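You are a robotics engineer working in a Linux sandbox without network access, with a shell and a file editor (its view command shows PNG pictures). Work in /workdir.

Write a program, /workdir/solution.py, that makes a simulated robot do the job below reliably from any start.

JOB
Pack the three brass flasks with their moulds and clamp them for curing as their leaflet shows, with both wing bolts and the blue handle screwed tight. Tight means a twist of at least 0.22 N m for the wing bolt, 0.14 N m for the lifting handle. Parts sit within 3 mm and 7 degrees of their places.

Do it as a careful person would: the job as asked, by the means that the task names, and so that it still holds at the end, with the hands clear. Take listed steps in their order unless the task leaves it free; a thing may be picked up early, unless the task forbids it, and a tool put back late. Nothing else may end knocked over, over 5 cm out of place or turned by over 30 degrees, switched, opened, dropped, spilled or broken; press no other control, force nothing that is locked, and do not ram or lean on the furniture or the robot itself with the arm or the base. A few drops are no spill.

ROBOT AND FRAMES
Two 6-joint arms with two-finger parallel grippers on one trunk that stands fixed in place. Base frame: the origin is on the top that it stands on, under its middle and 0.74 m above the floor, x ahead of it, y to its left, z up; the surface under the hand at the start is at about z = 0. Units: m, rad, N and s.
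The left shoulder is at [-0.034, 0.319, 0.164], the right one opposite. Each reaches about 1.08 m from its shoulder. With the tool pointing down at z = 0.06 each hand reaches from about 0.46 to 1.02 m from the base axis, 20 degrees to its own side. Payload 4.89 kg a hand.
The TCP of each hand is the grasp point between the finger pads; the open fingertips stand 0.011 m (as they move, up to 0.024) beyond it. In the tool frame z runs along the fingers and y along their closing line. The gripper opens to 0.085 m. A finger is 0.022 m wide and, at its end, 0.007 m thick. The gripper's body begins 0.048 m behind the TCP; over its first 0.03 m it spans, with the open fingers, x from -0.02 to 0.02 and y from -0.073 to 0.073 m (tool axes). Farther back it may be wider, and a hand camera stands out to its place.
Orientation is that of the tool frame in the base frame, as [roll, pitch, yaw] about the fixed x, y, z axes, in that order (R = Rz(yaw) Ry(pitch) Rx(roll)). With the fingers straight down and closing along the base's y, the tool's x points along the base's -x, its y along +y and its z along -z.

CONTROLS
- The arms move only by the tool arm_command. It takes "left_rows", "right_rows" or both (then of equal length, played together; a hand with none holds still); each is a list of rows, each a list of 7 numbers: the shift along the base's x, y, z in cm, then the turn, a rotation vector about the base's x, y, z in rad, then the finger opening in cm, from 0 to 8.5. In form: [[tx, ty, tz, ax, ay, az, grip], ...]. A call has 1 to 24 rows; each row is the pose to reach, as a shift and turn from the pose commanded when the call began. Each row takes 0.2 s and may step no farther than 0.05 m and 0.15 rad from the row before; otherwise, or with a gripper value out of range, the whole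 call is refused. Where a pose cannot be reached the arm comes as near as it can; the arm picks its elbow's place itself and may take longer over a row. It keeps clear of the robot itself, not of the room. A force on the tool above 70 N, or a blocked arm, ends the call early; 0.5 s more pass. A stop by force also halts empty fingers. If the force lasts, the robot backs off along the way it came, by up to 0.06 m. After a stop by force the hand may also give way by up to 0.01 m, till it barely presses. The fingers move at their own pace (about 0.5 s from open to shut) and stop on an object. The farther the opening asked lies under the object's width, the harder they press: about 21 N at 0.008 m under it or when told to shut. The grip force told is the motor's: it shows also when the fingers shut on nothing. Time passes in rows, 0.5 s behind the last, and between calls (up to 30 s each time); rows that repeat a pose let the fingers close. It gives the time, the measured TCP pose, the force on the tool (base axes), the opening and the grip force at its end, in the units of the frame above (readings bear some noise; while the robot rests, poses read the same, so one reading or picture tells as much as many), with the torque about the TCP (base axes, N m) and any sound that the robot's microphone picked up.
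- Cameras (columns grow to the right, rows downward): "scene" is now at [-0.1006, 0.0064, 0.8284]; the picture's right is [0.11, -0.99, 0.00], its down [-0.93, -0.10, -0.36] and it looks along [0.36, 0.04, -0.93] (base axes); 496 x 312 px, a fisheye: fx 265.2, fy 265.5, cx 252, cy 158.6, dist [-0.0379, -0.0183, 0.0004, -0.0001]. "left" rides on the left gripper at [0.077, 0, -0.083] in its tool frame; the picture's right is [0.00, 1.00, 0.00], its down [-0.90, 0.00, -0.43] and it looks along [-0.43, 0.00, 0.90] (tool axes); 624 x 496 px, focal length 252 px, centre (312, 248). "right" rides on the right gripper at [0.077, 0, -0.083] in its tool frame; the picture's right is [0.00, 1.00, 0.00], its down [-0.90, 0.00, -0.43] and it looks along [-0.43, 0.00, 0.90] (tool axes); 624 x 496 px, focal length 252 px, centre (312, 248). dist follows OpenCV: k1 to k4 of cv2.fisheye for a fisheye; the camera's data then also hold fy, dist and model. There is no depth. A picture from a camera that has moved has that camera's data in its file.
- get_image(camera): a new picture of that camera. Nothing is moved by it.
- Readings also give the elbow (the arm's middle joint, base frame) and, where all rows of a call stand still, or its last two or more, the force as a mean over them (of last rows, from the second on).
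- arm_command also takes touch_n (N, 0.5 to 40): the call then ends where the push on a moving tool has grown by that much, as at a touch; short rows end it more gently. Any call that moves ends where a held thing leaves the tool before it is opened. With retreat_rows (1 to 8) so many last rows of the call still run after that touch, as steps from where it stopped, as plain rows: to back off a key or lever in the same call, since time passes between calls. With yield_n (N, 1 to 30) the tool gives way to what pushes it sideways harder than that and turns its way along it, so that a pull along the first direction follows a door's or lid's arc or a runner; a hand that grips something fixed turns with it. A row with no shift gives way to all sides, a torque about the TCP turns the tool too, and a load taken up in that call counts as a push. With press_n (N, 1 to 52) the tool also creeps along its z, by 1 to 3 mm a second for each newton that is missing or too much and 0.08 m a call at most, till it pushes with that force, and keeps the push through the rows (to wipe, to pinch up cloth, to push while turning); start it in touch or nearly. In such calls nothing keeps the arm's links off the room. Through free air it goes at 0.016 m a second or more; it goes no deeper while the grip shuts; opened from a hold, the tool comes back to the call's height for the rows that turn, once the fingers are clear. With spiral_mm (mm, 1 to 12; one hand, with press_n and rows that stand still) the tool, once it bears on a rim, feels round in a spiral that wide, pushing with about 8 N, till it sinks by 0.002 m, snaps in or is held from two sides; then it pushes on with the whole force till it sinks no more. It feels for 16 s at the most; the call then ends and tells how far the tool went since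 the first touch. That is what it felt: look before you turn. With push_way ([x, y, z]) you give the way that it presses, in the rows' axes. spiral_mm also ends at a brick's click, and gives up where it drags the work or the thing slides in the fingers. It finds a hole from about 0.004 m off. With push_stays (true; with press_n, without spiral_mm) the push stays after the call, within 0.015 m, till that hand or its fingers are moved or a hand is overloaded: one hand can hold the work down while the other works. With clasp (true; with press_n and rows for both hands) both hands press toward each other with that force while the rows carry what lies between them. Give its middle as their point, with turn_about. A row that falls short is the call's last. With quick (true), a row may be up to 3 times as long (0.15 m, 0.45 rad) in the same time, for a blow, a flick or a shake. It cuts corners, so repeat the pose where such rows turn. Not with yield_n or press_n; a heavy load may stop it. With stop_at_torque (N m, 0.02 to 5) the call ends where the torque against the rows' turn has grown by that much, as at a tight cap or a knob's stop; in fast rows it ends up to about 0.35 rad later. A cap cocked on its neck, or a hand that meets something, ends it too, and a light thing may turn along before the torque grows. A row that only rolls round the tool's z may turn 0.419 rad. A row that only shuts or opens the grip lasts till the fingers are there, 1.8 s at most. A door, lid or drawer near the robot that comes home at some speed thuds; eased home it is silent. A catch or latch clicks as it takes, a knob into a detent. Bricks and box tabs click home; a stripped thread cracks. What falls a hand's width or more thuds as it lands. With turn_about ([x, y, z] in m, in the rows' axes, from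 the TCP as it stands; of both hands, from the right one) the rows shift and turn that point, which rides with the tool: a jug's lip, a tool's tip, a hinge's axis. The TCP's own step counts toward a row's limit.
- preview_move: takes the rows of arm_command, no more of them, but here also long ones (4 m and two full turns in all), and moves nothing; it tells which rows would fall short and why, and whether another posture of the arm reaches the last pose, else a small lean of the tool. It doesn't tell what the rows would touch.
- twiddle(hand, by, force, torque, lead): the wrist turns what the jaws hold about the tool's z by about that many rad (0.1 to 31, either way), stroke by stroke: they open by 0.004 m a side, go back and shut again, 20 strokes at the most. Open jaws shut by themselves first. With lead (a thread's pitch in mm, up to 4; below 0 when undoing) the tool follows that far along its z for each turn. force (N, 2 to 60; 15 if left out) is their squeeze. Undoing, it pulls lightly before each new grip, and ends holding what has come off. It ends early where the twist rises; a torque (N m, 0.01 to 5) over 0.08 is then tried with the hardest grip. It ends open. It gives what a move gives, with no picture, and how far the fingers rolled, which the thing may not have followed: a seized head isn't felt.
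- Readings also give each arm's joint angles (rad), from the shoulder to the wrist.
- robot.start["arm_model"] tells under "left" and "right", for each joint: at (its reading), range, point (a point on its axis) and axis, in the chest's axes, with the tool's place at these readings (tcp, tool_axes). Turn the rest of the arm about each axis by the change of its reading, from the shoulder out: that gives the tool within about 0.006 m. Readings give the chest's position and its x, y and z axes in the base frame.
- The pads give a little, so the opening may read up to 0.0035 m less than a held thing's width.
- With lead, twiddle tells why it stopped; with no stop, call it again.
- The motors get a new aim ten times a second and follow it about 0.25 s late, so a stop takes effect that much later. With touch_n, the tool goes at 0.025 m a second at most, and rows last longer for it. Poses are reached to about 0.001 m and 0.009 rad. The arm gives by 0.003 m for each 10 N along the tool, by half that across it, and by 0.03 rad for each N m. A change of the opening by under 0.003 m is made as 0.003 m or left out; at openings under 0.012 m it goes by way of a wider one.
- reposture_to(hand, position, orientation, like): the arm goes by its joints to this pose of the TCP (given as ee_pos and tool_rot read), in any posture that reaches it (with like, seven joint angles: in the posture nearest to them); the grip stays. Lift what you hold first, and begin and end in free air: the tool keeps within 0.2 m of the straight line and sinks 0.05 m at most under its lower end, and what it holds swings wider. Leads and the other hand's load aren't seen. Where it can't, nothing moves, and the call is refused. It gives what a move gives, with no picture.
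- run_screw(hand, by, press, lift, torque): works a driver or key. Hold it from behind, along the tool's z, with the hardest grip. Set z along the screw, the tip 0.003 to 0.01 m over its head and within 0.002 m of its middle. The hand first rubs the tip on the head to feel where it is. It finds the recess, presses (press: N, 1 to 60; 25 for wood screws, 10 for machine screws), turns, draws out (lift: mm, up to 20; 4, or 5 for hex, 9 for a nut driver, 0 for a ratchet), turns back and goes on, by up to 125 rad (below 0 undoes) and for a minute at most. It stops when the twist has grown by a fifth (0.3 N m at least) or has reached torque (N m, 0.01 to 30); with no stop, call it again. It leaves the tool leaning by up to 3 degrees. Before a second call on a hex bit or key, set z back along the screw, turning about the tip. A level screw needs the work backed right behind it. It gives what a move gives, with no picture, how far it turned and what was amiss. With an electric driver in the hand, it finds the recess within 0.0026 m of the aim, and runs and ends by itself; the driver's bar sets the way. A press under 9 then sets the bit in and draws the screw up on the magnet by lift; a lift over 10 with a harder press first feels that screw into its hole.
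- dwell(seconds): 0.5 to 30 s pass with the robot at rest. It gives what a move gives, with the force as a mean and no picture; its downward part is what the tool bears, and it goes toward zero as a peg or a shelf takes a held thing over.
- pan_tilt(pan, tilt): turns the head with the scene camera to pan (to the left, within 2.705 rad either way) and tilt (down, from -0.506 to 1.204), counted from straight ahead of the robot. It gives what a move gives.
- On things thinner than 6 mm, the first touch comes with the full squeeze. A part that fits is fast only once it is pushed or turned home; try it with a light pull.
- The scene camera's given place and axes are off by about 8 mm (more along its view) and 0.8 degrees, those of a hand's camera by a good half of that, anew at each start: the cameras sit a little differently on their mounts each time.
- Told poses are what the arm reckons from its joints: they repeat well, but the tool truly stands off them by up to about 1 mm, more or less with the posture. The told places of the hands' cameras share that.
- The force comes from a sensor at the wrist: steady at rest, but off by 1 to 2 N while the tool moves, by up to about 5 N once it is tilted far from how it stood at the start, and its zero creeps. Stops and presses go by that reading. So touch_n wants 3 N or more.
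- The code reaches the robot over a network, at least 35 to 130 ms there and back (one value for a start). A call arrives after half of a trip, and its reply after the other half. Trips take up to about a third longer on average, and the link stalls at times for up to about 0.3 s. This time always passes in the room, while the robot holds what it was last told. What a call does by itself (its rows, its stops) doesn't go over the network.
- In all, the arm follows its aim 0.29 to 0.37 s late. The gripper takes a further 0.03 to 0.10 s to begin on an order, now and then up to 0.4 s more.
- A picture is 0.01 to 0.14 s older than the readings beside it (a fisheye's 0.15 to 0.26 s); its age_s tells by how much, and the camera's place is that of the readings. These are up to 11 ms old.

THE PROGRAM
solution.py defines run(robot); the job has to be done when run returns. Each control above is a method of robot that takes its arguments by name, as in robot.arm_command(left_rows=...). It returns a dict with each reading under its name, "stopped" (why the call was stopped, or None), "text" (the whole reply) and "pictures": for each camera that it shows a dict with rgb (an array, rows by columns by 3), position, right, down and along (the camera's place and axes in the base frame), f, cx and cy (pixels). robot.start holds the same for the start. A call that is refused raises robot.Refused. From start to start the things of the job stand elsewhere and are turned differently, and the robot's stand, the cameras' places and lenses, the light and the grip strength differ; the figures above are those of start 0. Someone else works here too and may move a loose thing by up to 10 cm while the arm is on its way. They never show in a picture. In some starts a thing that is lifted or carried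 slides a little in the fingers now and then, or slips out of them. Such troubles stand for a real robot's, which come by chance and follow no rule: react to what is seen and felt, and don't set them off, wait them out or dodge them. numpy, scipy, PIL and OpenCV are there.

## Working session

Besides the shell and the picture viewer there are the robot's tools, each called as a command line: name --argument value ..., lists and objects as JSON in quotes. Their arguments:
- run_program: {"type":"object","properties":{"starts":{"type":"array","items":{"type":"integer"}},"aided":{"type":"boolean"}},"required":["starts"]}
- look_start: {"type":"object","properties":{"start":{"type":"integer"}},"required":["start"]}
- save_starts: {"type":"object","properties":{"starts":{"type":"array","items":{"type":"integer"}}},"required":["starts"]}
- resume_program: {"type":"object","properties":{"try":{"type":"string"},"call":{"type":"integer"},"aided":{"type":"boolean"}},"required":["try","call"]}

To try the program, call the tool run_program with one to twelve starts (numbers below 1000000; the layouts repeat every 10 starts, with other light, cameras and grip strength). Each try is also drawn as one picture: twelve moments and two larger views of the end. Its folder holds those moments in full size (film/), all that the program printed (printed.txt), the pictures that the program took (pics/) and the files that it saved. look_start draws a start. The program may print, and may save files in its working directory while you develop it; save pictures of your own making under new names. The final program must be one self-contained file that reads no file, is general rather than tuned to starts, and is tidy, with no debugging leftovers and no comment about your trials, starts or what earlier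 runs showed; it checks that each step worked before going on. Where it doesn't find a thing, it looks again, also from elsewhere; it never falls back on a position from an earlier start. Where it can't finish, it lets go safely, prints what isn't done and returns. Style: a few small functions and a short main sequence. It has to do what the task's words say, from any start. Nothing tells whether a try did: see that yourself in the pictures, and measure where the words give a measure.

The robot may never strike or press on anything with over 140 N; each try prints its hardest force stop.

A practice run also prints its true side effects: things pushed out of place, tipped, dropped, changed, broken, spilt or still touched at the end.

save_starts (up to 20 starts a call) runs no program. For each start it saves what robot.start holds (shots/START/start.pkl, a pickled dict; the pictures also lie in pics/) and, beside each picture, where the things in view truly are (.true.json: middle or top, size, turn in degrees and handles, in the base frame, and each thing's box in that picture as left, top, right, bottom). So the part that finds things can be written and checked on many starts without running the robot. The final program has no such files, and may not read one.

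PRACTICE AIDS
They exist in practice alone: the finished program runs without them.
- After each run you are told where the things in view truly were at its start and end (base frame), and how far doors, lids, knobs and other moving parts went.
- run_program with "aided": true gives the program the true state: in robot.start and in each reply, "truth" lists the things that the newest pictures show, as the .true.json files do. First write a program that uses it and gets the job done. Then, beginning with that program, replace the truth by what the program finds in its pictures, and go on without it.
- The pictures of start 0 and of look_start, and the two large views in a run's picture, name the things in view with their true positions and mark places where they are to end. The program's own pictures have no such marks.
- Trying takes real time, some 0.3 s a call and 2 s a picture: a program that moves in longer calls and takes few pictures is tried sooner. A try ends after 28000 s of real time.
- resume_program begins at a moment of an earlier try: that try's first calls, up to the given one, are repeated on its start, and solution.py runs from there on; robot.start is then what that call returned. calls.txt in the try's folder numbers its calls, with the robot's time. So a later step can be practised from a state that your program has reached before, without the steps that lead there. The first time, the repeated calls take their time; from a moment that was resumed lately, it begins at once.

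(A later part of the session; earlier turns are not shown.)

```bash
cd /workdir/dev; wc -l p*.py; cat p6_job.py
```

```text
  157 p1_geometry.py
  143 p2_shapes.py
  402 p3_vision.py
  262 p4_motion.py
  179 p5_survey.py
  709 p6_job.py
   18 probe2.py
   18 probe_body.py
   30 probe_sq.py
 1918 total


# ---------------------------------------------------------------- choosing a grip

# How far over its seat a bolt that is held by its shaft is let go.
LET_SLIDE = 0.045
SPINS = [turn("z", k * 30 * DEG) for k in range(12)]
# `spin` turns the part's frame so that it looks the same; `pose` is the tool's in that frame.
Grip = collections.namedtuple("Grip", "cost spin pose width opening aside")
Plan = collections.namedtuple("Plan", "cost arm grip goal")


def symmetries(kind):
    return SPINS[::1 if kind.is_round else 6]


def grip_at(width, tip, tilt=0.0):
    """The tool's pose with the fingers' lowest corner at the height `tip` and, if tilted, near the origin."""
    half = 0.011
    tips = shift(-np.clip(2.5 * half * np.sin(tilt), -0.0075, 0.0075), 0, tip + half * abs(np.sin(tilt)))
    return tips @ pointing_down(0, tilt) @ shift(z=-fingertip(width))


def grip_on(kind, tilt=0.0):
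    """The tool's pose in the frame of a part that stands upright."""
    return grip_at(kind.width, kind.tip, tilt)


@functools.cache
def grips(kind):
    """Ways to take a part that stands upright, plainest first."""
    shifts = [(x, z) for x in ((0, 12, -12) if kind in (*FLASK, PLATE) else [0])
              for z in {LOWER: (0, 6), UPPER: (0, 6), BOLT: [-6]}.get(kind, [0])]
    asides = [0] if kind in IN_RACK else (0, 35, -35)
    tilts = range(0 if kind is BOLT else -48, 49, 8)
    ways = [Grip(abs(tilt) / 12 + abs(x) / 4 + abs(z) / 2 + (9 - play) / 1.5 + abs(aside) / 10, spin,
                 shift(x * MM, 0, z * MM) @ grip_on(kind, tilt * DEG), kind.width, kind.width + play * MM, aside * MM)
            for tilt, (x, z), play, aside, spin in itertools.product(tilts, shifts, (9, 5), asides, symmetries(kind))]
    return sorted(ways, key=lambda grip: grip.cost)


def holds(thing):
    """Ways to take a part that has fallen, across its body, plainest first; a bolt is best held where it balances."""
    kind, is_rod, ways = thing.kind, thing.kind.is_round or thing.kind is BOLT, []
    level = turn("z", np.arctan2(thing.pose[2, 1], thing.pose[2, 0]) * is_rod)
    middle, axis = shift(*kind.middle) @ shift(z=0.033 * (kind is BOLT)), np.eye(3)[2 * is_rod]
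    for side, along in itertools.product(SPINS[::3], {BOLT: (0, 12, -20, -40, -60)}.get(kind, (0, 8, -8))):
        width, spin = np.ptp(kind.body @ side[:3, 1]), level @ side if is_rod else np.eye(4)
        up = (thing.pose @ level @ side)[2]
        frame = inv(spin) @ middle @ shift(*along * MM * axis) @ level @ side @ turn("y", np.arctan2(up[0], up[2]))
        if width < 0.07 and abs(up[1]) < 0.5:
            ways += [Grip(abs(tilt) / 24 + 12 * abs(up[1]) + abs(along) / 6 + (8 - depth) / 2 + (13 - play) / 2, spin,
                          frame @ grip_at(width, -depth * MM, tilt * DEG), width, width + play * MM, 0.0)
                     for tilt, depth, play in itertools.product(range(-60, 61, 6), (8, 6, 4, 2), (13, 9, 5))]
    return sorted(ways, key=lambda grip: grip.cost)


def is_downward(tool):
    return tool[2, 2] < -0.45 and abs(tool[2, 1]) < 0.5


def approach(pose, aside=0.0, height=RISE):
    """The tool's poses on its way up from a grip: straight at first, then also along the fingers' closing line."""
    shares = np.linspace(0, 1, 4 + int(height / 0.06))
    return [pose] + [shift(z=0.02 + share * (height - 0.02)) @ pose @ shift(y=share * aside) for share in shares]


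def headroom(bench, goal):
    """How far over its goal a part is carried: clear of the stack, on which only the screws may stand higher."""
    top = max(part.points[:, 2].max() for part in bench.packed if part.kind not in IN_RACK)
    return max(RISE, top + 0.022 - goal[2, 3]) if norm((goal[:3, 3] - bench.packed[0].place)[:2]) < 0.07 else RISE


def best_plan(bench, thing, goals, extra=()):
    """The way to take a thing to one of some goals that leaves the most room; or None. Flat parts keep their way round."""
    kind, best = thing.kind, Plan(np.inf, None, None, None)
    lift, heights = headroom(bench, thing.pose), [headroom(bench, goal) for goal in goals]
    may_turn = kind.is_round or kind is BOLT or thing.has_fallen
    for arm, handicap in ((bench.left, 0.0), (bench.right, 12.0)):
        space, after = (Space(scene, arm, REST[bench.other(arm).side], extra) for scene in (bench, bench.without(thing)))
        for grip in holds(thing) if thing.has_fallen else grips(kind):
            if grip.cost + handicap >= best.cost:
                break
            pose, hand = thing.pose @ grip.spin, hand_spheres(grip.opening)
            ends = [(goal, height) for goal, height in zip(goals, heights)
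                    if is_downward(goal @ grip.pose) and (may_turn or pose[:3, 0] @ goal[:3, 0] > 0)]
            path = approach(pose @ grip.pose, grip.aside, lift)
            cost = grip.cost + handicap + 0.3 * norm(offset(arm.aim, path[0])[3:]) + space.pinch_at(path, hand) if ends else np.inf
            loaded = holding(Thing(kind, inv(grip.pose)), grip.width)
            if cost < best.cost and space.has_exit(path[-1], hand) and after.has_exit(path[-1], loaded):
                for goal, height in ends:
                    end = approach(goal @ grip.pose, height=height)
                    total = cost + 0.3 * norm(offset(path[0], end[0])[3:])
                    total += after.pinch_at(end, hand_spheres(max(grip.width, kind.width) + PLAY)) if total < best.cost else 0
                    if total < best.cost and after.pinch_at(end[-1:], loaded) < np.inf:
                        best = Plan(total, arm, grip, goal)
    return best if best.arm else None


def plan_to(bench, thing, seat, extra=()):
    """A plan to bring a part to its seat. Once fallen, a flat part has none, and a bolt is let go well over its seat."""
    if thing.has_fallen and not thing.kind.is_round:
        return best_plan(bench, thing, [shift(z=LET_SLIDE) @ seat @ spin for spin in SPINS]) if thing.kind is BOLT else None
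    return best_plan(bench, thing, [seat @ spin for spin in symmetries(thing.kind)], extra)


def hardship(bench, thing):
    """The cost of taking a thing once the flasks stand at their full height."""
    base = bench.packed[0]
    plan = plan_to(bench, thing, base.pose @ shift(z=0.15), [planes_of(prism(OCTAGON, 0, 143)) @ inv(base.pose)])
    return plan.cost if plan else np.inf


def is_hemmed_in(bench, thing):
    """Whether a part could not be taken even with the other flask parts out of its way."""
    others = [other for kind in FLASK for other in bench.loose(kind) if other is not thing]
    return hardship(bench.without(*others), thing) == np.inf


def free_spots(bench, points, room, near):
    """Poses on the table, nearest first, at which some points keep that much room from all things."""
    base = bench.packed[0]
    spots = [shift(*base.place[:2] + [x, y]) @ turn("z", heading(base.pose))
             for x in np.arange(-0.16, 0.17, 0.02) for y in np.arange(-0.24, 0.21, 0.02)]
    return sorted((spot for spot in spots if bench.gap(apply(spot, points)) > room),
                  key=lambda spot: norm(spot[:2, 3] - near[:2]))


def plan_aside(bench, thing):
    """A plan to lay a fallen part on a free spot: upright, else so that it topples upright, else to be turned later."""
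    kind = thing.kind
    radius = norm(kind.points - kind.middle, axis=1).max()
    spots = free_spots(bench.without(thing), np.zeros((1, 3)), radius + 0.025, bench.packed[0].place + [0.1, 0.06, 0])[:60:4]
    for tilt in {SPRING: (0, 90), HANDLE: (90, 180), BOLT: [90]}.get(kind, (0, 30, 55, 70, 90, 180)):
        attitudes = [resting(kind, turn("y", tilt * DEG) @ side) for side in SPINS[:12 if tilt else 1:3]]
        if plan := best_plan(bench, thing, [spot @ spin @ attitude for spot in spots for spin in SPINS[::6] for attitude in attitudes]):
            return plan


def best_slide(bench, thing, goal, limit):
    """An arm and a path that slide a part, with the shut fingers in its hollow, to where its grip costs less than a limit."""
    clear, hand, costs = bench.without(thing), hand_spheres(0), {}
    for length, (x, y) in itertools.product((0.04, 0.06, 0.08, 0.11), circle(1, count=12)):
        way = np.array([x, y, 0]) * length
        if min(clear.gap(thing.points + share * way) for share in (0.3, 0.6, 1, 1.2)) > 0.008:
            if (plan := plan_to(clear, Thing(thing.kind, shift(*way) @ thing.pose), goal)) and plan.cost < limit:
                costs[tuple(way + 0.012 * unit(way))] = plan.cost + 100 * length
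    spaces = {arm: Space(clear, arm, REST[bench.other(arm).side]) for arm in bench.arms}
    for way, tilt, arm, spin in itertools.product(sorted(costs, key=costs.get), (0, 15, -15, 30, -30, 45, -45), spaces, SPINS):
        start = shift(z=0.005) @ thing.pose @ spin @ grip_on(thing.kind, tilt * DEG)
        path = [*approach(start)[::-1], *approach(shift(*way) @ start)]
        if spaces[arm].pinch_at(path, hand) < 12 and all(spaces[arm].has_exit(path[k], hand) for k in (0, -1)):
            return arm, path


# ---------------------------------------------------------------- taking and placing

# The least slide in the fingers that the camera tells for sure.
LEAST_SLIP = 0.0019
# How far over its seat a part that goes into a hole is taken to stand on the rim, and how far it may stay over it.
ON_RIM, SEATED = {HANDLE: 0.001, SPRING: 0.003, BOLT: 0.003}, {SPRING: 0.003, BOLT: 0.003}


def refit(views, parts, scene, least):
    """Corrects the poses of parts that move as one from near views, which have to bear them out."""
    kind, pose, others = as_one(parts), parts[0].pose, [thing for thing in scene if thing not in parts]
    turns = [moved(pose, np.r_[0, 0, 0, yaw * DEG * UP]) @ inv(pose) for yaw in ([0] if kind.is_round else (0, 3.5, -3.5))]
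    whole, score = best_fit(views, kind, turns, standing(parts[0].kind), others)
    if score < (0.75 if kind.by_outline and not parts[0].has_fallen else least):
        raise Failed(f"the {kind.name} is not where it should be")
    for part in parts:
        part.pose = whole.pose @ part.pose


def topping(bench):
    """The plate and what lies on it; till that is packed, all that is packed."""
    first = max(k for k, part in enumerate(bench.packed) if part.kind in (BASE, PLATE))
    return [part for part in bench.packed[first:] if part.kind is not BOLT]


def refit_stack(views, bench, *covers):
    refit(views, topping(bench), [*bench.packed, *covers], 0.3)


def straddle(arm, kind, pose):
    """Comes down to a pose with the open fingers on both sides of a part."""
    for stage in (shift(z=0.02) @ pose, pose):
        if arm.line(stage, touch_n=8) and arm.pose[2, 3] - pose[2, 3] > 0.002:
            arm.out_of_reach.append(pose)
            raise Failed(f"the fingers met something beside the {kind.name}")


def ungrasp(arm, aside=0.0):
    arm.open()
    arm.follow(approach(arm.aim, aside)[1:])


def clear_of_feet(thing):
    """The shift that draws a part out from under the overhang at the foot of either arm."""
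    ways = (thing.points[:, None, :2] - FEET[:, :2]).reshape(-1, 2)
    way = ways[norm(ways, axis=1).argmin()]
    return shift(*unit(way) * max(OVERHANG - norm(way), 0))


def come_over(bench, thing, plan):
    arm, grip = plan.arm, plan.grip
    rest(bench, bench.other(arm))
    arm.opening = grip.opening
    travel(bench, arm, approach(thing.pose @ grip.spin @ grip.pose, grip.aside)[-1])


def take(bench, thing, plan):
    """Looks at a thing from just above, grips it and lifts it."""
    arm, grip = plan.arm, plan.grip
    come_over(bench, thing, plan)
    bench.unsure.add(thing)
    refit([arm.look()], [thing], bench.things, 0.4 if thing.has_fallen else 0.5)
    thing.pose = thing.pose @ grip.spin
    straddle(arm, thing.kind, thing.pose @ grip.pose)
    arm.close(grip.width)
    bench.things.remove(thing)
    away = clear_of_feet(thing)
    thing.pose, arm.load, arm.source = away @ thing.pose, Thing(thing.kind, inv(grip.pose)), (thing, grip.aside)
    arm.follow(approach(away @ arm.aim, grip.aside, headroom(bench, thing.pose)))


def bear_down(arm, pose):
    """Lowers the load till it bears, feeling for the hole if it has one; gives by how much it stays over the pose."""
    bears = arm.line(shift(z=-0.006) @ pose, touch_n=8)
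    for search in ({}, {"spiral_mm": 4}):
        if arm.pose[2, 3] - pose[2, 3] > ON_RIM.get(arm.load.kind, np.inf):
            arm.press(**search)
    return arm.pose[2, 3] - pose[2, 3] if bears else np.inf


def release(bench, arm, goal, aside=0.0):
    """Lets go of the load at its goal; gives the thing."""
    thing = arm.source[0]
    thing.pose, thing.has_fallen = goal, goal[2, 2] < 0.98
    bench.things.append(thing)
    ungrasp(arm, aside)
    return thing


def lay_down(bench, arm, goal, aside=0.0):
    path = approach(goal @ inv(arm.load.pose), aside)
    travel(bench, arm, path[-1])
    if aside:
        arm.follow(path[:0:-1])
    bear_down(arm, path[0])
    release(bench, arm, goal, aside)


def slide_out(bench, thing, seat, limit=np.inf):
    """Sets the shut fingers into a flask part, as deep as they go, and slides it into the open, if that can be done."""
    if thing.kind in FLASK and (slide := best_slide(bench, thing, seat, limit)):
        arm, path = slide
        bench.unsure.add(thing)
        rest(bench, bench.other(arm))
        arm.opening = 0.0
        travel(bench, arm, path[0])
        arm.line(path[4], touch_n=5)
        arm.line(shift(*(path[5] - path[4])[:3, 3]) @ arm.aim, touch_n=15)
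        arm.follow(approach(arm.aim))
        raise Failed(f"the {thing.kind.name} had to be slid out of a cramped place")


def take_one(bench, kind, seat):
    """Lifts a part of a kind, first one that has fallen, lies on the stack or would be hemmed in by it; gives the plan."""
    things = bench.loose(kind)
    if len(things) > 1 and kind in FLASK:
        things.sort(key=lambda thing: -hardship(bench, thing))
    for thing in sorted(things, key=lambda thing: (not thing.has_fallen, norm((thing.place - seat[:3, 3])[:2]) > 0.03)):
        if plan := plan_to(bench, thing, seat):
            take(bench, thing, plan)
            return plan
        if thing.has_fallen and (plan := plan_aside(bench, thing)):
            take(bench, thing, plan)
            lay_down(bench, plan.arm, plan.goal)
            raise Failed(f"the fallen {kind.name} had to be laid down anew")
        if kind in FLASK and is_hemmed_in(bench, thing):
            slide_out(bench, thing, seat, 15 if len(things) > 2 else np.inf)
    for thing in things:
        slide_out(bench, thing, seat)
    bench.unsure.update(things)
    raise NoWay(f"there is no room to take the {kind.name}")


def slipped(tool, load, shifts, drops, swings):
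    """Poses that a load may have got into by sliding along the pads (mm), down them (mm) and swinging (degrees)."""
< truncated lines 302-383 >
...] < weight - 1.5
    arm.play([-pull])
    return is_fast


def is_held_by_shaft(arm):
    return arm.load.kind is BOLT and arm.gripping < BOLT.width


def set_down(bench, arm, goal):
    """Lowers the load to its goal, and tells whether it bears there. A bolt draws the plate into line on its way."""
    kind, pose = arm.load.kind, goal @ inv(arm.load.pose)
    entry = shift(*collar_near(bench, goal[:3, 3]) - goal[:2, 3]) @ pose if kind is BOLT else pose
    arm.line(shift(z=headroom(bench, goal) - 0.008) @ entry)
    weight = arm.read("force")[2]
    if is_held_by_shaft(arm):
        return not arm.line(entry, touch_n=6)
    if kind is BOLT:
        if arm.line(shift(z=0.014) @ entry, touch_n=6):
            return False
        arm.line(shift(z=0.01) @ pose)
    height = bear_down(arm, pose)
    return height < SEATED.get(kind, 0.0018) or kind in IN_RACK and height < 0.012 and has_taken_hold(arm, weight)


def drift(pose, base):
    """The shift and turn that would bring a pose squarely over the base's."""
    return np.r_[(base - pose)[:2, 3], 0, 0, 0, (heading(base) - heading(pose) + np.pi / 2) % np.pi - np.pi / 2]


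def seat_for(carrier, z, x, base):
    """A part's pose on its carrier; flask parts use the play between them to keep the stack over the base."""
    pose = carrier.pose @ shift(x * MM, 0, z * MM)
    play = np.array([0.7 * MM] * 3 + [1.0 * DEG] * 3) * (carrier.kind not in (BASE, PLATE))
    return moved(pose, np.clip(0.6 * drift(pose, base.pose), -play, play))


def sits(thing, seat, tolerance=0.003):
    miss = norm(thing.points.mean(0) - Thing(thing.kind, seat).points.mean(0))
    skew = 0.0 if thing.kind.is_round or thing.kind is BOLT else np.sin(heading(thing.pose) - heading(seat))
    return miss < tolerance and max(norm(thing.pose[:2, 2]), abs(skew)) < np.sin(4 * DEG)


def leave(bench, arm, goal):
    """Lets go of the load on the stack; gives it as it is seen to lie."""
    thing, views = release(bench, arm, goal), [arm.look()]
    if thing.kind is not PLATE:
        refit_stack(views, bench, thing)
    refit(views, [thing], bench.things, 0.4)
    return thing


def let_slide(bench, arm, seat):
    """Lets a bolt that is threaded through the plate sink between the opening fingers; how it lands has to be seen."""
    arm.opening = BOLT.width + PLAY
    release(bench, arm, seat)
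    raise Failed("the wing bolt had to be let slide down")


def insert(bench, kind, seat):
    """Takes a part and lowers it into its seat, a little aside if it catches; gives it as it lies there."""
    plan = take_one(bench, kind, seat())
    arm, spin = plan.arm, inv(seat()) @ plan.goal
    for aside in [(0, 0), (0, 0), *circle(0.0012, count=4)]:
        sight(bench, arm, seat() @ spin)
        above = arm.aim
        if set_down(bench, arm, seat() @ spin @ shift(*aside)):
            return let_slide(bench, arm, seat()) if is_held_by_shaft(arm) else leave(bench, arm, seat() @ spin)
        arm.line(shift(z=above[2, 3] - arm.aim[2, 3]) @ arm.aim)
    raise Failed(f"the {kind.name} does not go into its place")


def install(bench, kind, carrier, z, x=0):
    """Sees to it that a part of a kind sits on its carrier, z mm up and x mm along."""
    seat = functools.partial(seat_for, carrier, z, x, bench.packed[0])
    for part in bench.packed:
        if part.kind is kind and norm(part.place - seat()[:3, 3]) < 0.02:
            return part
    bench.next_seat = seat()
    thing = next((thing for thing in bench.loose(kind) if sits(thing, seat())), None) or insert(bench, kind, seat)
    if not sits(thing, seat(), 0.006 if kind is BOLT else 0.003):
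        raise Failed(f"the {kind.name} lies askew")
    bench.packed.append(thing)
    bench.unsure.clear()
    return thing


def make_room(bench, plate):
    """Moves the plate away in good time if the stack would come to stand in the way of taking it."""
    if plate.place[2] < 0.005 and not plate.has_fallen and hardship(bench, plate) > 5:
        for spot in free_spots(bench, PLATE.points, 0.028, plate.place):
            if hardship(bench, Thing(PLATE, spot)) < 4 and (plan := plan_to(bench, plate, spot)):
                arm = plan.arm
                take(bench, plate, plan)
                sight_load(hover(bench, arm, plan.goal), arm.load)
                set_down(bench, arm, plan.goal)
                release(bench, arm, plan.goal)
                refit([arm.look()], [plate], bench.things, 0.5)
                return bench.unsure.clear()


# ---------------------------------------------------------------- screwing

# The half turns that a screw runs freely, and how fast the twist may rise after them (N m a rad).
FREE_RUN, STIFFNESS = {HANDLE: 7, BOLT: 10}, 0.58
# The push (N) on the handle that keeps the loose stack from turning along, in the free run and after it.
LIGHT_PUSH, FIRM_PUSH = 10, 28
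# The torques aimed at (N m): what is asked for, the thread's friction and a margin.
SNUG, TIGHT = 0.14, {HANDLE: 0.22, BOLT: 0.32}
# How far the hand follows the sideways drag of a screw that it turns off centre (m a N).
CENTRING = 0.00012


def half_turn_start(bench, screw):
    """An arm that has room for a half turn over a screw, and the tool's first pose of the best such turn; or None."""
    hand = hand_spheres(screw.kind.width + PLAY)
    for arm in bench.arms:
        space, options = Space(bench, arm, REST[bench.other(arm).side]), []
        for spin in SPINS:
            start = shift(*screw.place) @ spin @ grip_on(screw.kind)
            poses = [start @ turn("z", angle) for angle in np.linspace(-0.2, np.pi + 0.2, 9)]
            if (pinch := space.pinch_at([shift(z=RISE) @ start, *poses], hand)) < np.inf:
                options.append((pinch + abs(inverse(arm.side, start)[5] + np.pi / 2), start))
        if options:
            return arm, min(options, key=lambda option: option[0])[1]


def bolts_in_reach(bench, way):
    """Whether both bolts could be turned, with a little to spare, if the base were shifted some way."""
    base = shift(*way) @ bench.packed[0].pose
    return all(half_turn_start(bench, Thing(BOLT, shift(*spare) @ base @ shift(x * MM, 0, 0.058)))
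               for x in POSTS for spare in circle(0.003, count=4))


def slide_in_reach(bench):
    """Slides the empty base a little, if a bolt could not be turned where it stands."""
    base, later = bench.packed[0], bench.without(*bench.loose(BOLT))
    ways = [np.r_[way, 0] for length in (0.015, 0.025, 0.035, 0.042) for way in circle(length, count=16)]
    for way in [] if bolts_in_reach(later, np.zeros(3)) else ways:
        is_free = min(bench.without(base).gap(base.points + share * way) for share in (0.5, 1)) > 0.01
        if is_free and bolts_in_reach(later, way) and (plan := plan_to(bench, base, shift(*way) @ base.pose)):
            arm, pose = plan.arm, base.pose @ plan.grip.spin @ plan.grip.pose
            come_over(bench, base, plan)
            straddle(arm, BASE, pose)
            arm.close(BASE.width)
            arm.play([np.r_[way * share, 0, 0, 0] for share in np.linspace(0, 1, 12)])
            base.pose = shift(*way) @ base.pose
            ungrasp(arm)
            return refit_stack([arm.look()], bench)


def find_screw(view, thing):
    """Corrects the pose of a screw's head, however it is turned, from a view from just above."""
    head = BOLT_HEAD if thing.kind is BOLT else thing.kind
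    upright = shift(*apply(thing.pose, thing.kind.tip * UP)[:2], thing.place[2])
    seen, score = best_fit([view], head, [upright @ turn("z", yaw) for yaw in np.arange(0, np.pi, 15 * DEG)], UPRIGHT, [])
    if score < 0.35:
        raise Failed(f"the {thing.kind.name} is not where it should be")
    thing.pose = seen.pose


def reach_screw(bench, thing):
    """Straddles a screw with the arm that has room to turn it; gives the arm and the turn that is left."""
    if not (found := half_turn_start(bench, thing)):
        raise NoWay(f"there is no room to turn the {thing.kind.name}")
    arm, start = found
    rest(bench, bench.other(arm))
    arm.opening = thing.kind.width + PLAY
    travel(bench, arm, shift(z=RISE) @ start)
    find_screw(arm.look(), thing)
    lead = 0.0 if thing.kind.is_round else (heading(start) - heading(thing.pose)) % np.pi
    arm.roll(lead)
    straddle(arm, thing.kind, shift(*thing.place[:2] - start[:2, 3]) @ start @ turn("z", lead))
    return arm, np.pi - lead


def stroke(arm, kind, angle, torque, runs_free):
    """Grips, turns in portions too small to overdo the torque, and lets go; tells whether the torque was reached."""
    idle, lack = arm.read("ft_torque")[2], 0.0
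    arm.close(kind.width)
    if kind is HANDLE:
        arm.push(LIGHT_PUSH if runs_free else FIRM_PUSH)
    while angle > 0 and lack >= 0:
        portion = angle if runs_free else min(angle, (lack + 0.03) / STIFFNESS)
        arm.roll(portion, -PITCH * portion / (2 * np.pi))
        angle, lack = angle - portion, torque + idle - arm.read("ft_torque")[2]
    drag = arm.read("force")
    arm.open()
    arm.line(shift(*CENTRING * (drag - arm.read("force"))[:2]) @ arm.aim)
    return lack < 0 and not runs_free


def tighten(bench, thing, torque):
    """Screws a thing down by half turns till it takes the torque."""
    if bench.torques[thing] >= torque:
        return
    arm, angle = reach_screw(bench, thing)
    for _ in range(18):
        bench.strokes[thing] += 1
        tight = stroke(arm, thing.kind, angle, torque, bench.strokes[thing] <= FREE_RUN[thing.kind])
        thing.pose = arm.aim @ inv(grip_on(thing.kind))
        if tight:
            bench.torques[thing] = torque
            return ungrasp(arm)
        arm.roll(-np.pi)
        angle = np.pi
    raise Failed(f"the {thing.kind.name} does not come tight")


def square_up(bench, plate, handle):
    """Screwing the handle in shears the loose stack. Circling it ever closer round the base's axis settles each layer."""
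    base = bench.packed[0]
    circling = np.tile(circle(0.0052, count=8), (6, 1)) * np.linspace(1, 0, 48)[:, None]
    for tries in range(4):
        views = views_of_stack(bench, 3)
        refit(views, [base], bench.things, 0.3)
        refit_stack(views, bench)
        way = drift(plate.pose, base.pose)
        if tries and norm(way[:3]) < 0.0015 and abs(way[5]) < 1.5 * DEG:
            return
        arm, _ = reach_screw(bench, handle)
        arm.close(HANDLE.width)
        arm.follow([moved(arm.aim, way + [x, y, 0, 0, 0, 0]) for x, y in circling])
        ungrasp(arm)
        move = moved(plate.pose, way) @ inv(plate.pose)
        for part in topping(bench):
            part.pose = move @ part.pose


# ---------------------------------------------------------------- the job

def put_back(bench, arm):
    """Returns the load to where it was taken from, or else to the nearest free spot."""
    space, (thing, aside) = Space(bench, arm), arm.source
    spots = [(spot @ spin, 0.0) for spot in free_spots(bench, thing.kind.points, 0.028, thing.place) for spin in SPINS[::3]]
    for pose, aside in [(thing.pose, aside), *spots]:
        path = approach(pose @ inv(arm.load.pose), aside)
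        if space.pinch_at(path, hand_spheres(arm.opening)) < np.inf and space.has_exit(path[-1], arm.hand):
            return lay_down(bench, arm, pose, aside)
    raise NoWay(f"there is no room to put the {thing.kind.name} down")


def rise_clear(bench, arm):
    """Rises straight up till the hand, with its load, has a way on."""
    for _ in range(6):
        if not Space(bench, arm).has_exit(arm.aim, arm.hand):
            arm.line(shift(z=0.025) @ arm.aim)


def let_go(bench):
    """Puts back what is held, opens the fingers and frees the hands."""
    for arm in bench.arms:
        if arm.load:
            rise_clear(bench, arm)
            put_back(bench, arm)
        arm.open()
        rise_clear(bench, arm)


def recover(bench):
    """Lets go, and finds anew the stack and each part that is not surely where it was."""
    let_go(bench)
    rest(bench, bench.left)
    views = views_from(bench, bench.left, OVERVIEW)
    find_stack(bench, views)
    views += views_of_stack(bench, 3)
    refit_stack(views[-3:], bench)
    movable = [thing for thing in bench.things if thing.kind is SPRING or thing.kind is not RACK and thing not in bench.packed]
    bench.unsure |= {thing for thing in movable if not is_still_there(bench, views, thing)}
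    bench.packed = [part for part in bench.packed if part not in bench.unsure]
    for thing in bench.unsure.copy():
        bench.things = [*bench.without(thing).things, find_again(bench, thing, views)]
        bench.unsure.remove(thing)
        bench.room[-1] = fence(bench)


def pack_and_clamp(bench):
    """The leaflet's steps, passing over those that are done; heights are in mm over the part below."""
    for plate in bench.loose(PLATE):
        make_room(bench, plate)
    top = base = bench.packed[0]
    for mould in MOULDS:
        lower = install(bench, LOWER, top, 11 if top is base else 9.05)
        install(bench, mould, lower, 7)
        upper = install(bench, UPPER, lower, 19)
        top = install(bench, LID, upper, 15)
    plate = install(bench, PLATE, top, 9.05)
    for x in POSTS:
        install(bench, SPRING, plate, 15, x)
    handle = install(bench, HANDLE, plate, 11.8)
    tighten(bench, handle, TIGHT[HANDLE])
    if missing(bench.packed).count(BOLT) == 2:
        square_up(bench, plate, handle)
    first, second = [install(bench, BOLT, base, 58, x) for x in POSTS]
    for bolt, torque in ((first, SNUG), (second, TIGHT[BOLT]), (first, TIGHT[BOLT])):
        tighten(bench, bolt, torque)


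def withdraw(bench):
    let_go(bench)
    for arm in bench.arms:
        rest(bench, arm)


def persist(bench, work, remedy):
    """Does some work; after a mishap it uses the remedy and takes the work up again, as long as it gets on."""
    mishaps = collections.Counter()
    while max(mishaps.values(), default=0) < 14:
        try:
            if mishaps:
                remedy(bench)
            return work(bench)
        except Failed as mishap:
            print(f"Looking again: {mishap}.")
            mishaps[len(bench.packed)] += 1
    raise Failed("too many mishaps in one step")


def undone(bench):
    """What is still to be done, in words."""
    to_place = [kind.name for kind in missing(bench.packed) if kind is not BASE]
    to_tighten = [part.kind.name for part in bench.packed if bench.torques[part] < TIGHT.get(part.kind, 0)]
    return f"Not in place: {', '.join(to_place) or 'nothing'}. In place but not tight: {', '.join(to_tighten) or 'nothing'}."


def run(robot):
    bench = Bench(robot)
    try:
        persist(bench, unfold, let_go)
        persist(bench, survey, let_go)
        persist(bench, slide_in_reach, recover)
        persist(bench, pack_and_clamp, recover)
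        persist(bench, withdraw, let_go)
        print("Done.")
    except Exception as reason:
            withdraw(bench)
        print(f"Stopped: {reason}. {undone(bench)}")
```

```bash
cd /workdir/dev; sed -n 298,386p p6_job.py; cat p5_survey.py
```

```text
    slid, _ = best_fit([view], kind, [shift(z=-z * MM) @ pose for z in (0, 3, 6, 9)], SLID, [])
    drop = pose[2, 3] - slid.place[2]
    return shift(z=-drop) @ pose if drop > LEAST_SLIP else pose


def sight_spring(view, load):
    spring, score = best_fit([view], SPRING, [slid_down(view, SPRING, view.tool @ load.pose)], AS_GRIPPED, [])
    if score < 0.3:
        raise Failed("the spring has shifted in the fingers")
    load.pose = inv(view.tool) @ spring.pose


def sight_load(view, load):
    """Measures how a load lies in the fingers: as it was gripped, unless it has clearly slipped."""
    gripped = view.tool @ load.pose
    held, score = best_fit([view], load.kind, [gripped], AS_GRIPPED, [])
    slips = slipped(view.tool, load, (-5, 0, 5), (0, 4, 9), (-16, -8, -3, 0, 3, 8, 16))
    slid, better = best_fit([view], load.kind, slips, SLIPPED, [])
    change = offset(gripped, slid.pose)
    has_slipped = better > score + 0.1 and (abs(change[2]) > LEAST_SLIP or norm(change[3:]) > 2 * DEG)
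    if max(score, better) < (0.57 if has_slipped else 0.45):
        raise Failed(f"the {load.kind.name} has shifted in the fingers")
    load.pose = inv(view.tool) @ (slid if has_slipped else held).pose


def collar_near(bench, place):
    """Where the plate's collar nearest to a place is, seen from above."""
    collars = apply(topping(bench)[0].pose, np.outer(POSTS, [MM, 0, 0]))[:, :2]
    return collars[norm(collars - place[:2], axis=1).argmin()]


def side_vantages(arm):
    """Poses from which the other camera sees the foot of a held bolt, as nearly along the closing line as may be."""
    foot, yaw = (arm.aim @ arm.load.pose)[:3, 3], heading(arm.aim) / DEG
    return [vantages(foot, distance, [(yaw + way * angle, tilt)])[0] for angle, way, distance, tilt
            in itertools.product((90, 105, 75, 120, 60, 140, 40), (1, -1), (0.3, 0.27, 0.33, 0.36), (40, 25, 55))]


def sight_bolt(bench, arm, own):
    """Measures how a bolt hangs. The other camera sees its swing from the side; the plate ties the two views together."""
    bolt = own.tool @ arm.load.pose
    (aside,) = views_from(bench, bench.other(arm), side_vantages(arm), 1)
    rest(bench, bench.other(arm))
    refit_stack([own], bench, Thing(BOLT, bolt))
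    plate, _ = best_fit([aside], as_one(topping(bench)), [np.eye(4)], UPRIGHT, [])
    aside.told = inv(plate.pose) @ aside.told
    shaft, score = best_fit([aside], BOLT_SHAFT, slipped(own.tool, arm.load, [0], [0], range(-21, 22, 3)), SWUNG, [])
    if score < 0.45:
        raise Failed("the wing bolt has shifted in the fingers")
    fit([own, aside], [shaft], SWUNG, reaches=(3, 3, 2, 2))
    arm.load.pose = inv(own.tool) @ slid_down(own, BOLT_HEAD, shaft.pose)


def hover(bench, arm, goal):
    """Brings the load over its goal and gives a view. The plate would hide the stack, so it is held to one side."""
    over, asides = shift(z=headroom(bench, goal)) @ goal, (0.05, -0.05) if arm.load.kind is PLATE else (0,)
    return views_from(bench, arm, [over @ shift(y=aside) @ inv(arm.load.pose) for aside in asides], 1)[0]


def sight(bench, arm, goal):
    """Brings the load over its goal, and measures both it and the stack."""
    view, load = hover(bench, arm, goal), arm.load
    if load.kind is BOLT:
        with contextlib.suppress(NoWay):
            sight_bolt(bench, arm, view)
    else:
        (sight_spring if load.kind is SPRING else sight_load)(view, load)
    refit_stack([view], bench, Thing(load.kind, view.tool @ load.pose))


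def has_taken_hold(arm, weight):
    """Tells by a light pull whether a screw is in its thread."""
    pull = np.array([0, 0, 0.005, 0, 0, 0])
    arm.play([pull] * 3)
    is_fast = arm.read("force")[2] < weight - 1.5
    arm.play([-pull])
    return is_fast


def is_held_by_shaft(arm):
    return arm.load.kind is BOLT and arm.gripping < BOLT.width


def set_down(bench, arm, goal):
    """Lowers the load to its goal, and tells whether it bears there. A bolt draws the plate into line on its way."""
    kind, pose = arm.load.kind, goal @ inv(arm.load.pose)
    entry = shift(*collar_near(bench, goal[:3, 3]) - goal[:2, 3]) @ pose if kind is BOLT else pose
    arm.line(shift(z=headroom(bench, goal) - 0.008) @ entry)
    weight = arm.read("force")[2]


# ---------------------------------------------------------------- surveying

KIT = [BASE, PLATE, HANDLE, *MOULDS, *FLASK * 3, SPRING, SPRING]
BOARD_WIDTH = 0.42
# Ratings at which a part that is sought is taken as found: at once, and when no other place does better.
SURE, LIKELY = 0.58, 0.47
OVERVIEW = [shift(0.3, y, z) @ pointing_down(yaw * DEG, tilt * DEG) for y, z, yaw, tilt in (
    (0.12, 0.3, 90, 0), (-0.08, 0.3, 90, 0), (-0.27, 0.3, 90, 0), (-0.41, 0.28, 90, 20), (-0.26, 0.28, 170, 0), (0, 0.28, 180, 0))]
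ANGLES = [(180, 0), (180, 25), (90, 25), (90, -20), (20, 15), (270, 20), (270, -20), (135, 0), (225, 0)]
ASLANT = [(180, 20), (120, 25), (60, 20), (240, 20), (0, 10), (180, 0), (90, 0), (270, 0)]


def vantages(place, distance=0.25, angles=ANGLES):
    """Tool poses from which the camera sees a place from many sides."""
    sight = apply(CAMERA, np.array([0, -0.14, 1]) * distance)
    return [shift(*place) @ pointing_down(yaw * DEG, tilt * DEG) @ shift(*-sight) for yaw, tilt in angles]


def views_from(bench, arm, poses, count=6):
    """Views from the first of the poses that the arm can get to."""
    rest(bench, bench.other(arm))
    views = []
    for pose in poses:
        with contextlib.suppress(NoWay):
            if len(views) < count:
                travel(bench, arm, pose, -0.002 if arm.load else 0.012)
                views.append(arm.look())
    if not views:
        raise NoWay(f"the {arm.side} camera cannot be brought to look")
    return views


def views_of_stack(bench, count):
    """Views of the stack from aslant."""
    middle = np.r_[bench.packed[0].place[:2], max(part.place[2] for part in bench.packed) * 0.7]
    return views_from(bench, bench.left, vantages(middle, 0.28, ASLANT), count)


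def wider_views(bench, views):
    """The views, and then time and again with more from further places."""
    yield views
    for arm, y in ((bench.left, -0.25), (bench.left, 0.05), (bench.right, -0.4), (bench.left, -0.1)):
        with contextlib.suppress(NoWay):
            views = views + views_from(bench, arm, vantages([0.3, y, 0], 0.36), 4)
        yield views


def fence(bench):
    """A solid over the unknown things that lie to the left of every part seen so far."""
    bench.left_edge = max(bench.left_edge, *(thing.points[:, 1].max() for thing in bench.things))
    frame = shift(y=bench.left_edge + 0.012) @ turn("z", np.pi / 2)
    return ridge(frame, [(0, 0), (900, 0), (900, 140), (40, 140)], high=-200)


def room_round(bench, views):
    """The table, the wall on the right, the leaflet's board ahead, and the fence on the left."""
    brightness, middle = mosaic(views, 0.0)[0][..., 0].copy(), bench.packed[0].place[:2]
    x, y = (np.vstack([part.points for part in bench.things if part.kind in KIT])[:, :2] - middle).T
    wall = boundary(brightness, middle + [0.09, 0], [-np.pi / 2], -y.min())
    board = boundary(brightness, middle + [0, 0.08], np.arange(-6, 6.1, 0.75) * DEG, x.max() - 0.015)
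    end = right_end(brightness, board, BOARD_WIDTH) - 0.02
    return [floor(0.0), ridge(wall, WALL),
            ridge(board, [(0, 0), (500, 0), (500, 270), (143, 270)], low=end / MM), fence(bench)]


def calibrate(bench, arm, views=()):
    """Finds how the camera sits on the hand, from views of the flat parts from several sides; gives all the views."""
    views = [*views, *views_from(bench, arm, vantages(bench.packed[0].place), 5)]
    scene = [copy.copy(thing) for thing in bench.things]
    flat = [thing for thing in scene if thing.kind in (BASE, PLATE, *FLASK)]
    fit(views, flat, UPRIGHT * 0.001, scene, (12, 9, 7, 6, 5, 4), arm.mount)
    fit_mount(views, flat, scene, arm.mount)
    if np.median([support(views, thing, scene) for thing in flat]) < 0.5:
        arm.mount[:] = 0
        raise Failed(f"the {arm.side} camera could not be calibrated")
    return views


def missing(things):
    wanted = [*KIT, BOLT, BOLT]
    for thing in things:
            wanted.remove(thing.kind)
    return wanted


def recognise(views):
    """The things that the views show, on the table and in the rack."""
    things = identify(views, KIT)
    for handle in [thing for thing in things if thing.kind is HANDLE]:
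        rack, _ = rack_round(views, handle)
        things.append(rack)
        for x in RACK_HOLES:
            bolt, score = best_fit(views, BOLT, [rack.pose @ shift(x * MM) @ IN_RACK[BOLT]], LEANING, things)
            things += [bolt] * int(score > 0.35)
    return things


def find_kit(bench, views):
    for more_views in wider_views(bench, views):
        things = recognise(more_views)
        if not missing(things):
            return things
    raise Failed(f"the {missing(things)[0].name} is not to be found")


def unfold(bench):
    """Brings the arms out of the postures that they start in."""
    travel(bench, bench.left, OVERVIEW[0])
    bench.right.sweep(bench.right.joints, READY)


def survey(bench):
    """Finds the kit and the room round it, and calibrates both hand cameras."""
    arm = bench.left
    views = bench.first_views = views_from(bench, arm, OVERVIEW)
    anchors = [thing for kind in (BASE, PLATE, UPPER, *MOULDS[1:])
               for thing, _ in proposals(views, kind, np.eye(4), KIT.count(kind))]
    fit_mount(views, anchors, anchors, arm.mount)
    bench.things = find_kit(bench, views)
    bench.packed = bench.loose(BASE)
    bench.room = room_round(bench, views)
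    views = calibrate(bench, arm, views)
    for thing in bench.things:
        fit(views, [thing], standing(thing.kind), bench.things)
    calibrate(bench, bench.right)


def find_stack(bench, views):
    """Finds the base with all that is packed on it, where it stood or elsewhere."""
    moves = [base.pose @ inv(bench.packed[0].pose) for base, _ in proposals(views, BASE, np.eye(4), 3)]
    stack, _ = best_fit(views, as_one(bench.packed), [np.eye(4), *moves], UPRIGHT, [])
    for part in bench.packed:
        part.pose = stack.pose @ part.pose


def is_still_there(bench, views, thing):
    seen, score = best_fit(views, thing.kind, [thing.pose], standing(thing.kind), bench.without(thing).things)
    return score > 0.33 and norm(seen.middle - thing.middle) < 0.005


def look_closely(bench, guess):
    """Near views from several sides of something that may be there; the right arm helps out where the left gets few."""
    scene, views = copy.copy(bench), []
    scene.things = [*bench.things, guess]
    poses = [pose for distance in (0.22, 0.28) for pose in vantages(guess.middle, distance, ASLANT)]
    for arm in bench.arms:
        with contextlib.suppress(NoWay):
            views += views_from(scene, arm, poses, 4 - len(views)) if len(views) < 3 else []
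    return views


def inspected(bench, guess, heights):
    """A part as near views show it to lie where it is guessed, and how surely. What has fallen was not there before."""
    if len(views := look_closely(bench, guess)) < 2:
        return guess, 0.0
    search = Search(views, bench.things)
    seen = search.examine(guess)
    thing = search.settled(seen, heights)
    score = max(search.rating(seen), search.rating(thing))
    return thing, 0.0 if thing.has_fallen and score < support(bench.first_views, thing) + 0.13 else score


def find_again(bench, thing, views):
    """Finds a part that fell or was moved: at the likeliest place, else where it was or should go, else farther afield."""
    others, poses, tried, found = bench.without(thing), [thing.pose, bench.next_seat], [], {}
    heights = [pose[2, 3] for pose in poses[int(thing.has_fallen):]]
    for more_views in wider_views(bench, views):
        likely = [guess for guess in Search(more_views, others.things).guesses(thing.kind, poses, bench.first_views)
                  if all((solid @ np.r_[guess.middle, 1]).max() > 0 for solid in bench.room[1:-1])]
        for guess in [*likely[:1], *(Thing(thing.kind, pose) for pose in poses), *likely[1:4]]:
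            if max(found.values(), default=0) < SURE and all(norm(guess.middle - place) > 0.015 for place in tried):
                tried.append(guess.middle)
                found.update([inspected(others, guess, heights)])
        if max(found.values(), default=0) > LIKELY:
            return max(found, key=found.get)
    raise Failed(f"the {thing.kind.name} is not to be found")
```

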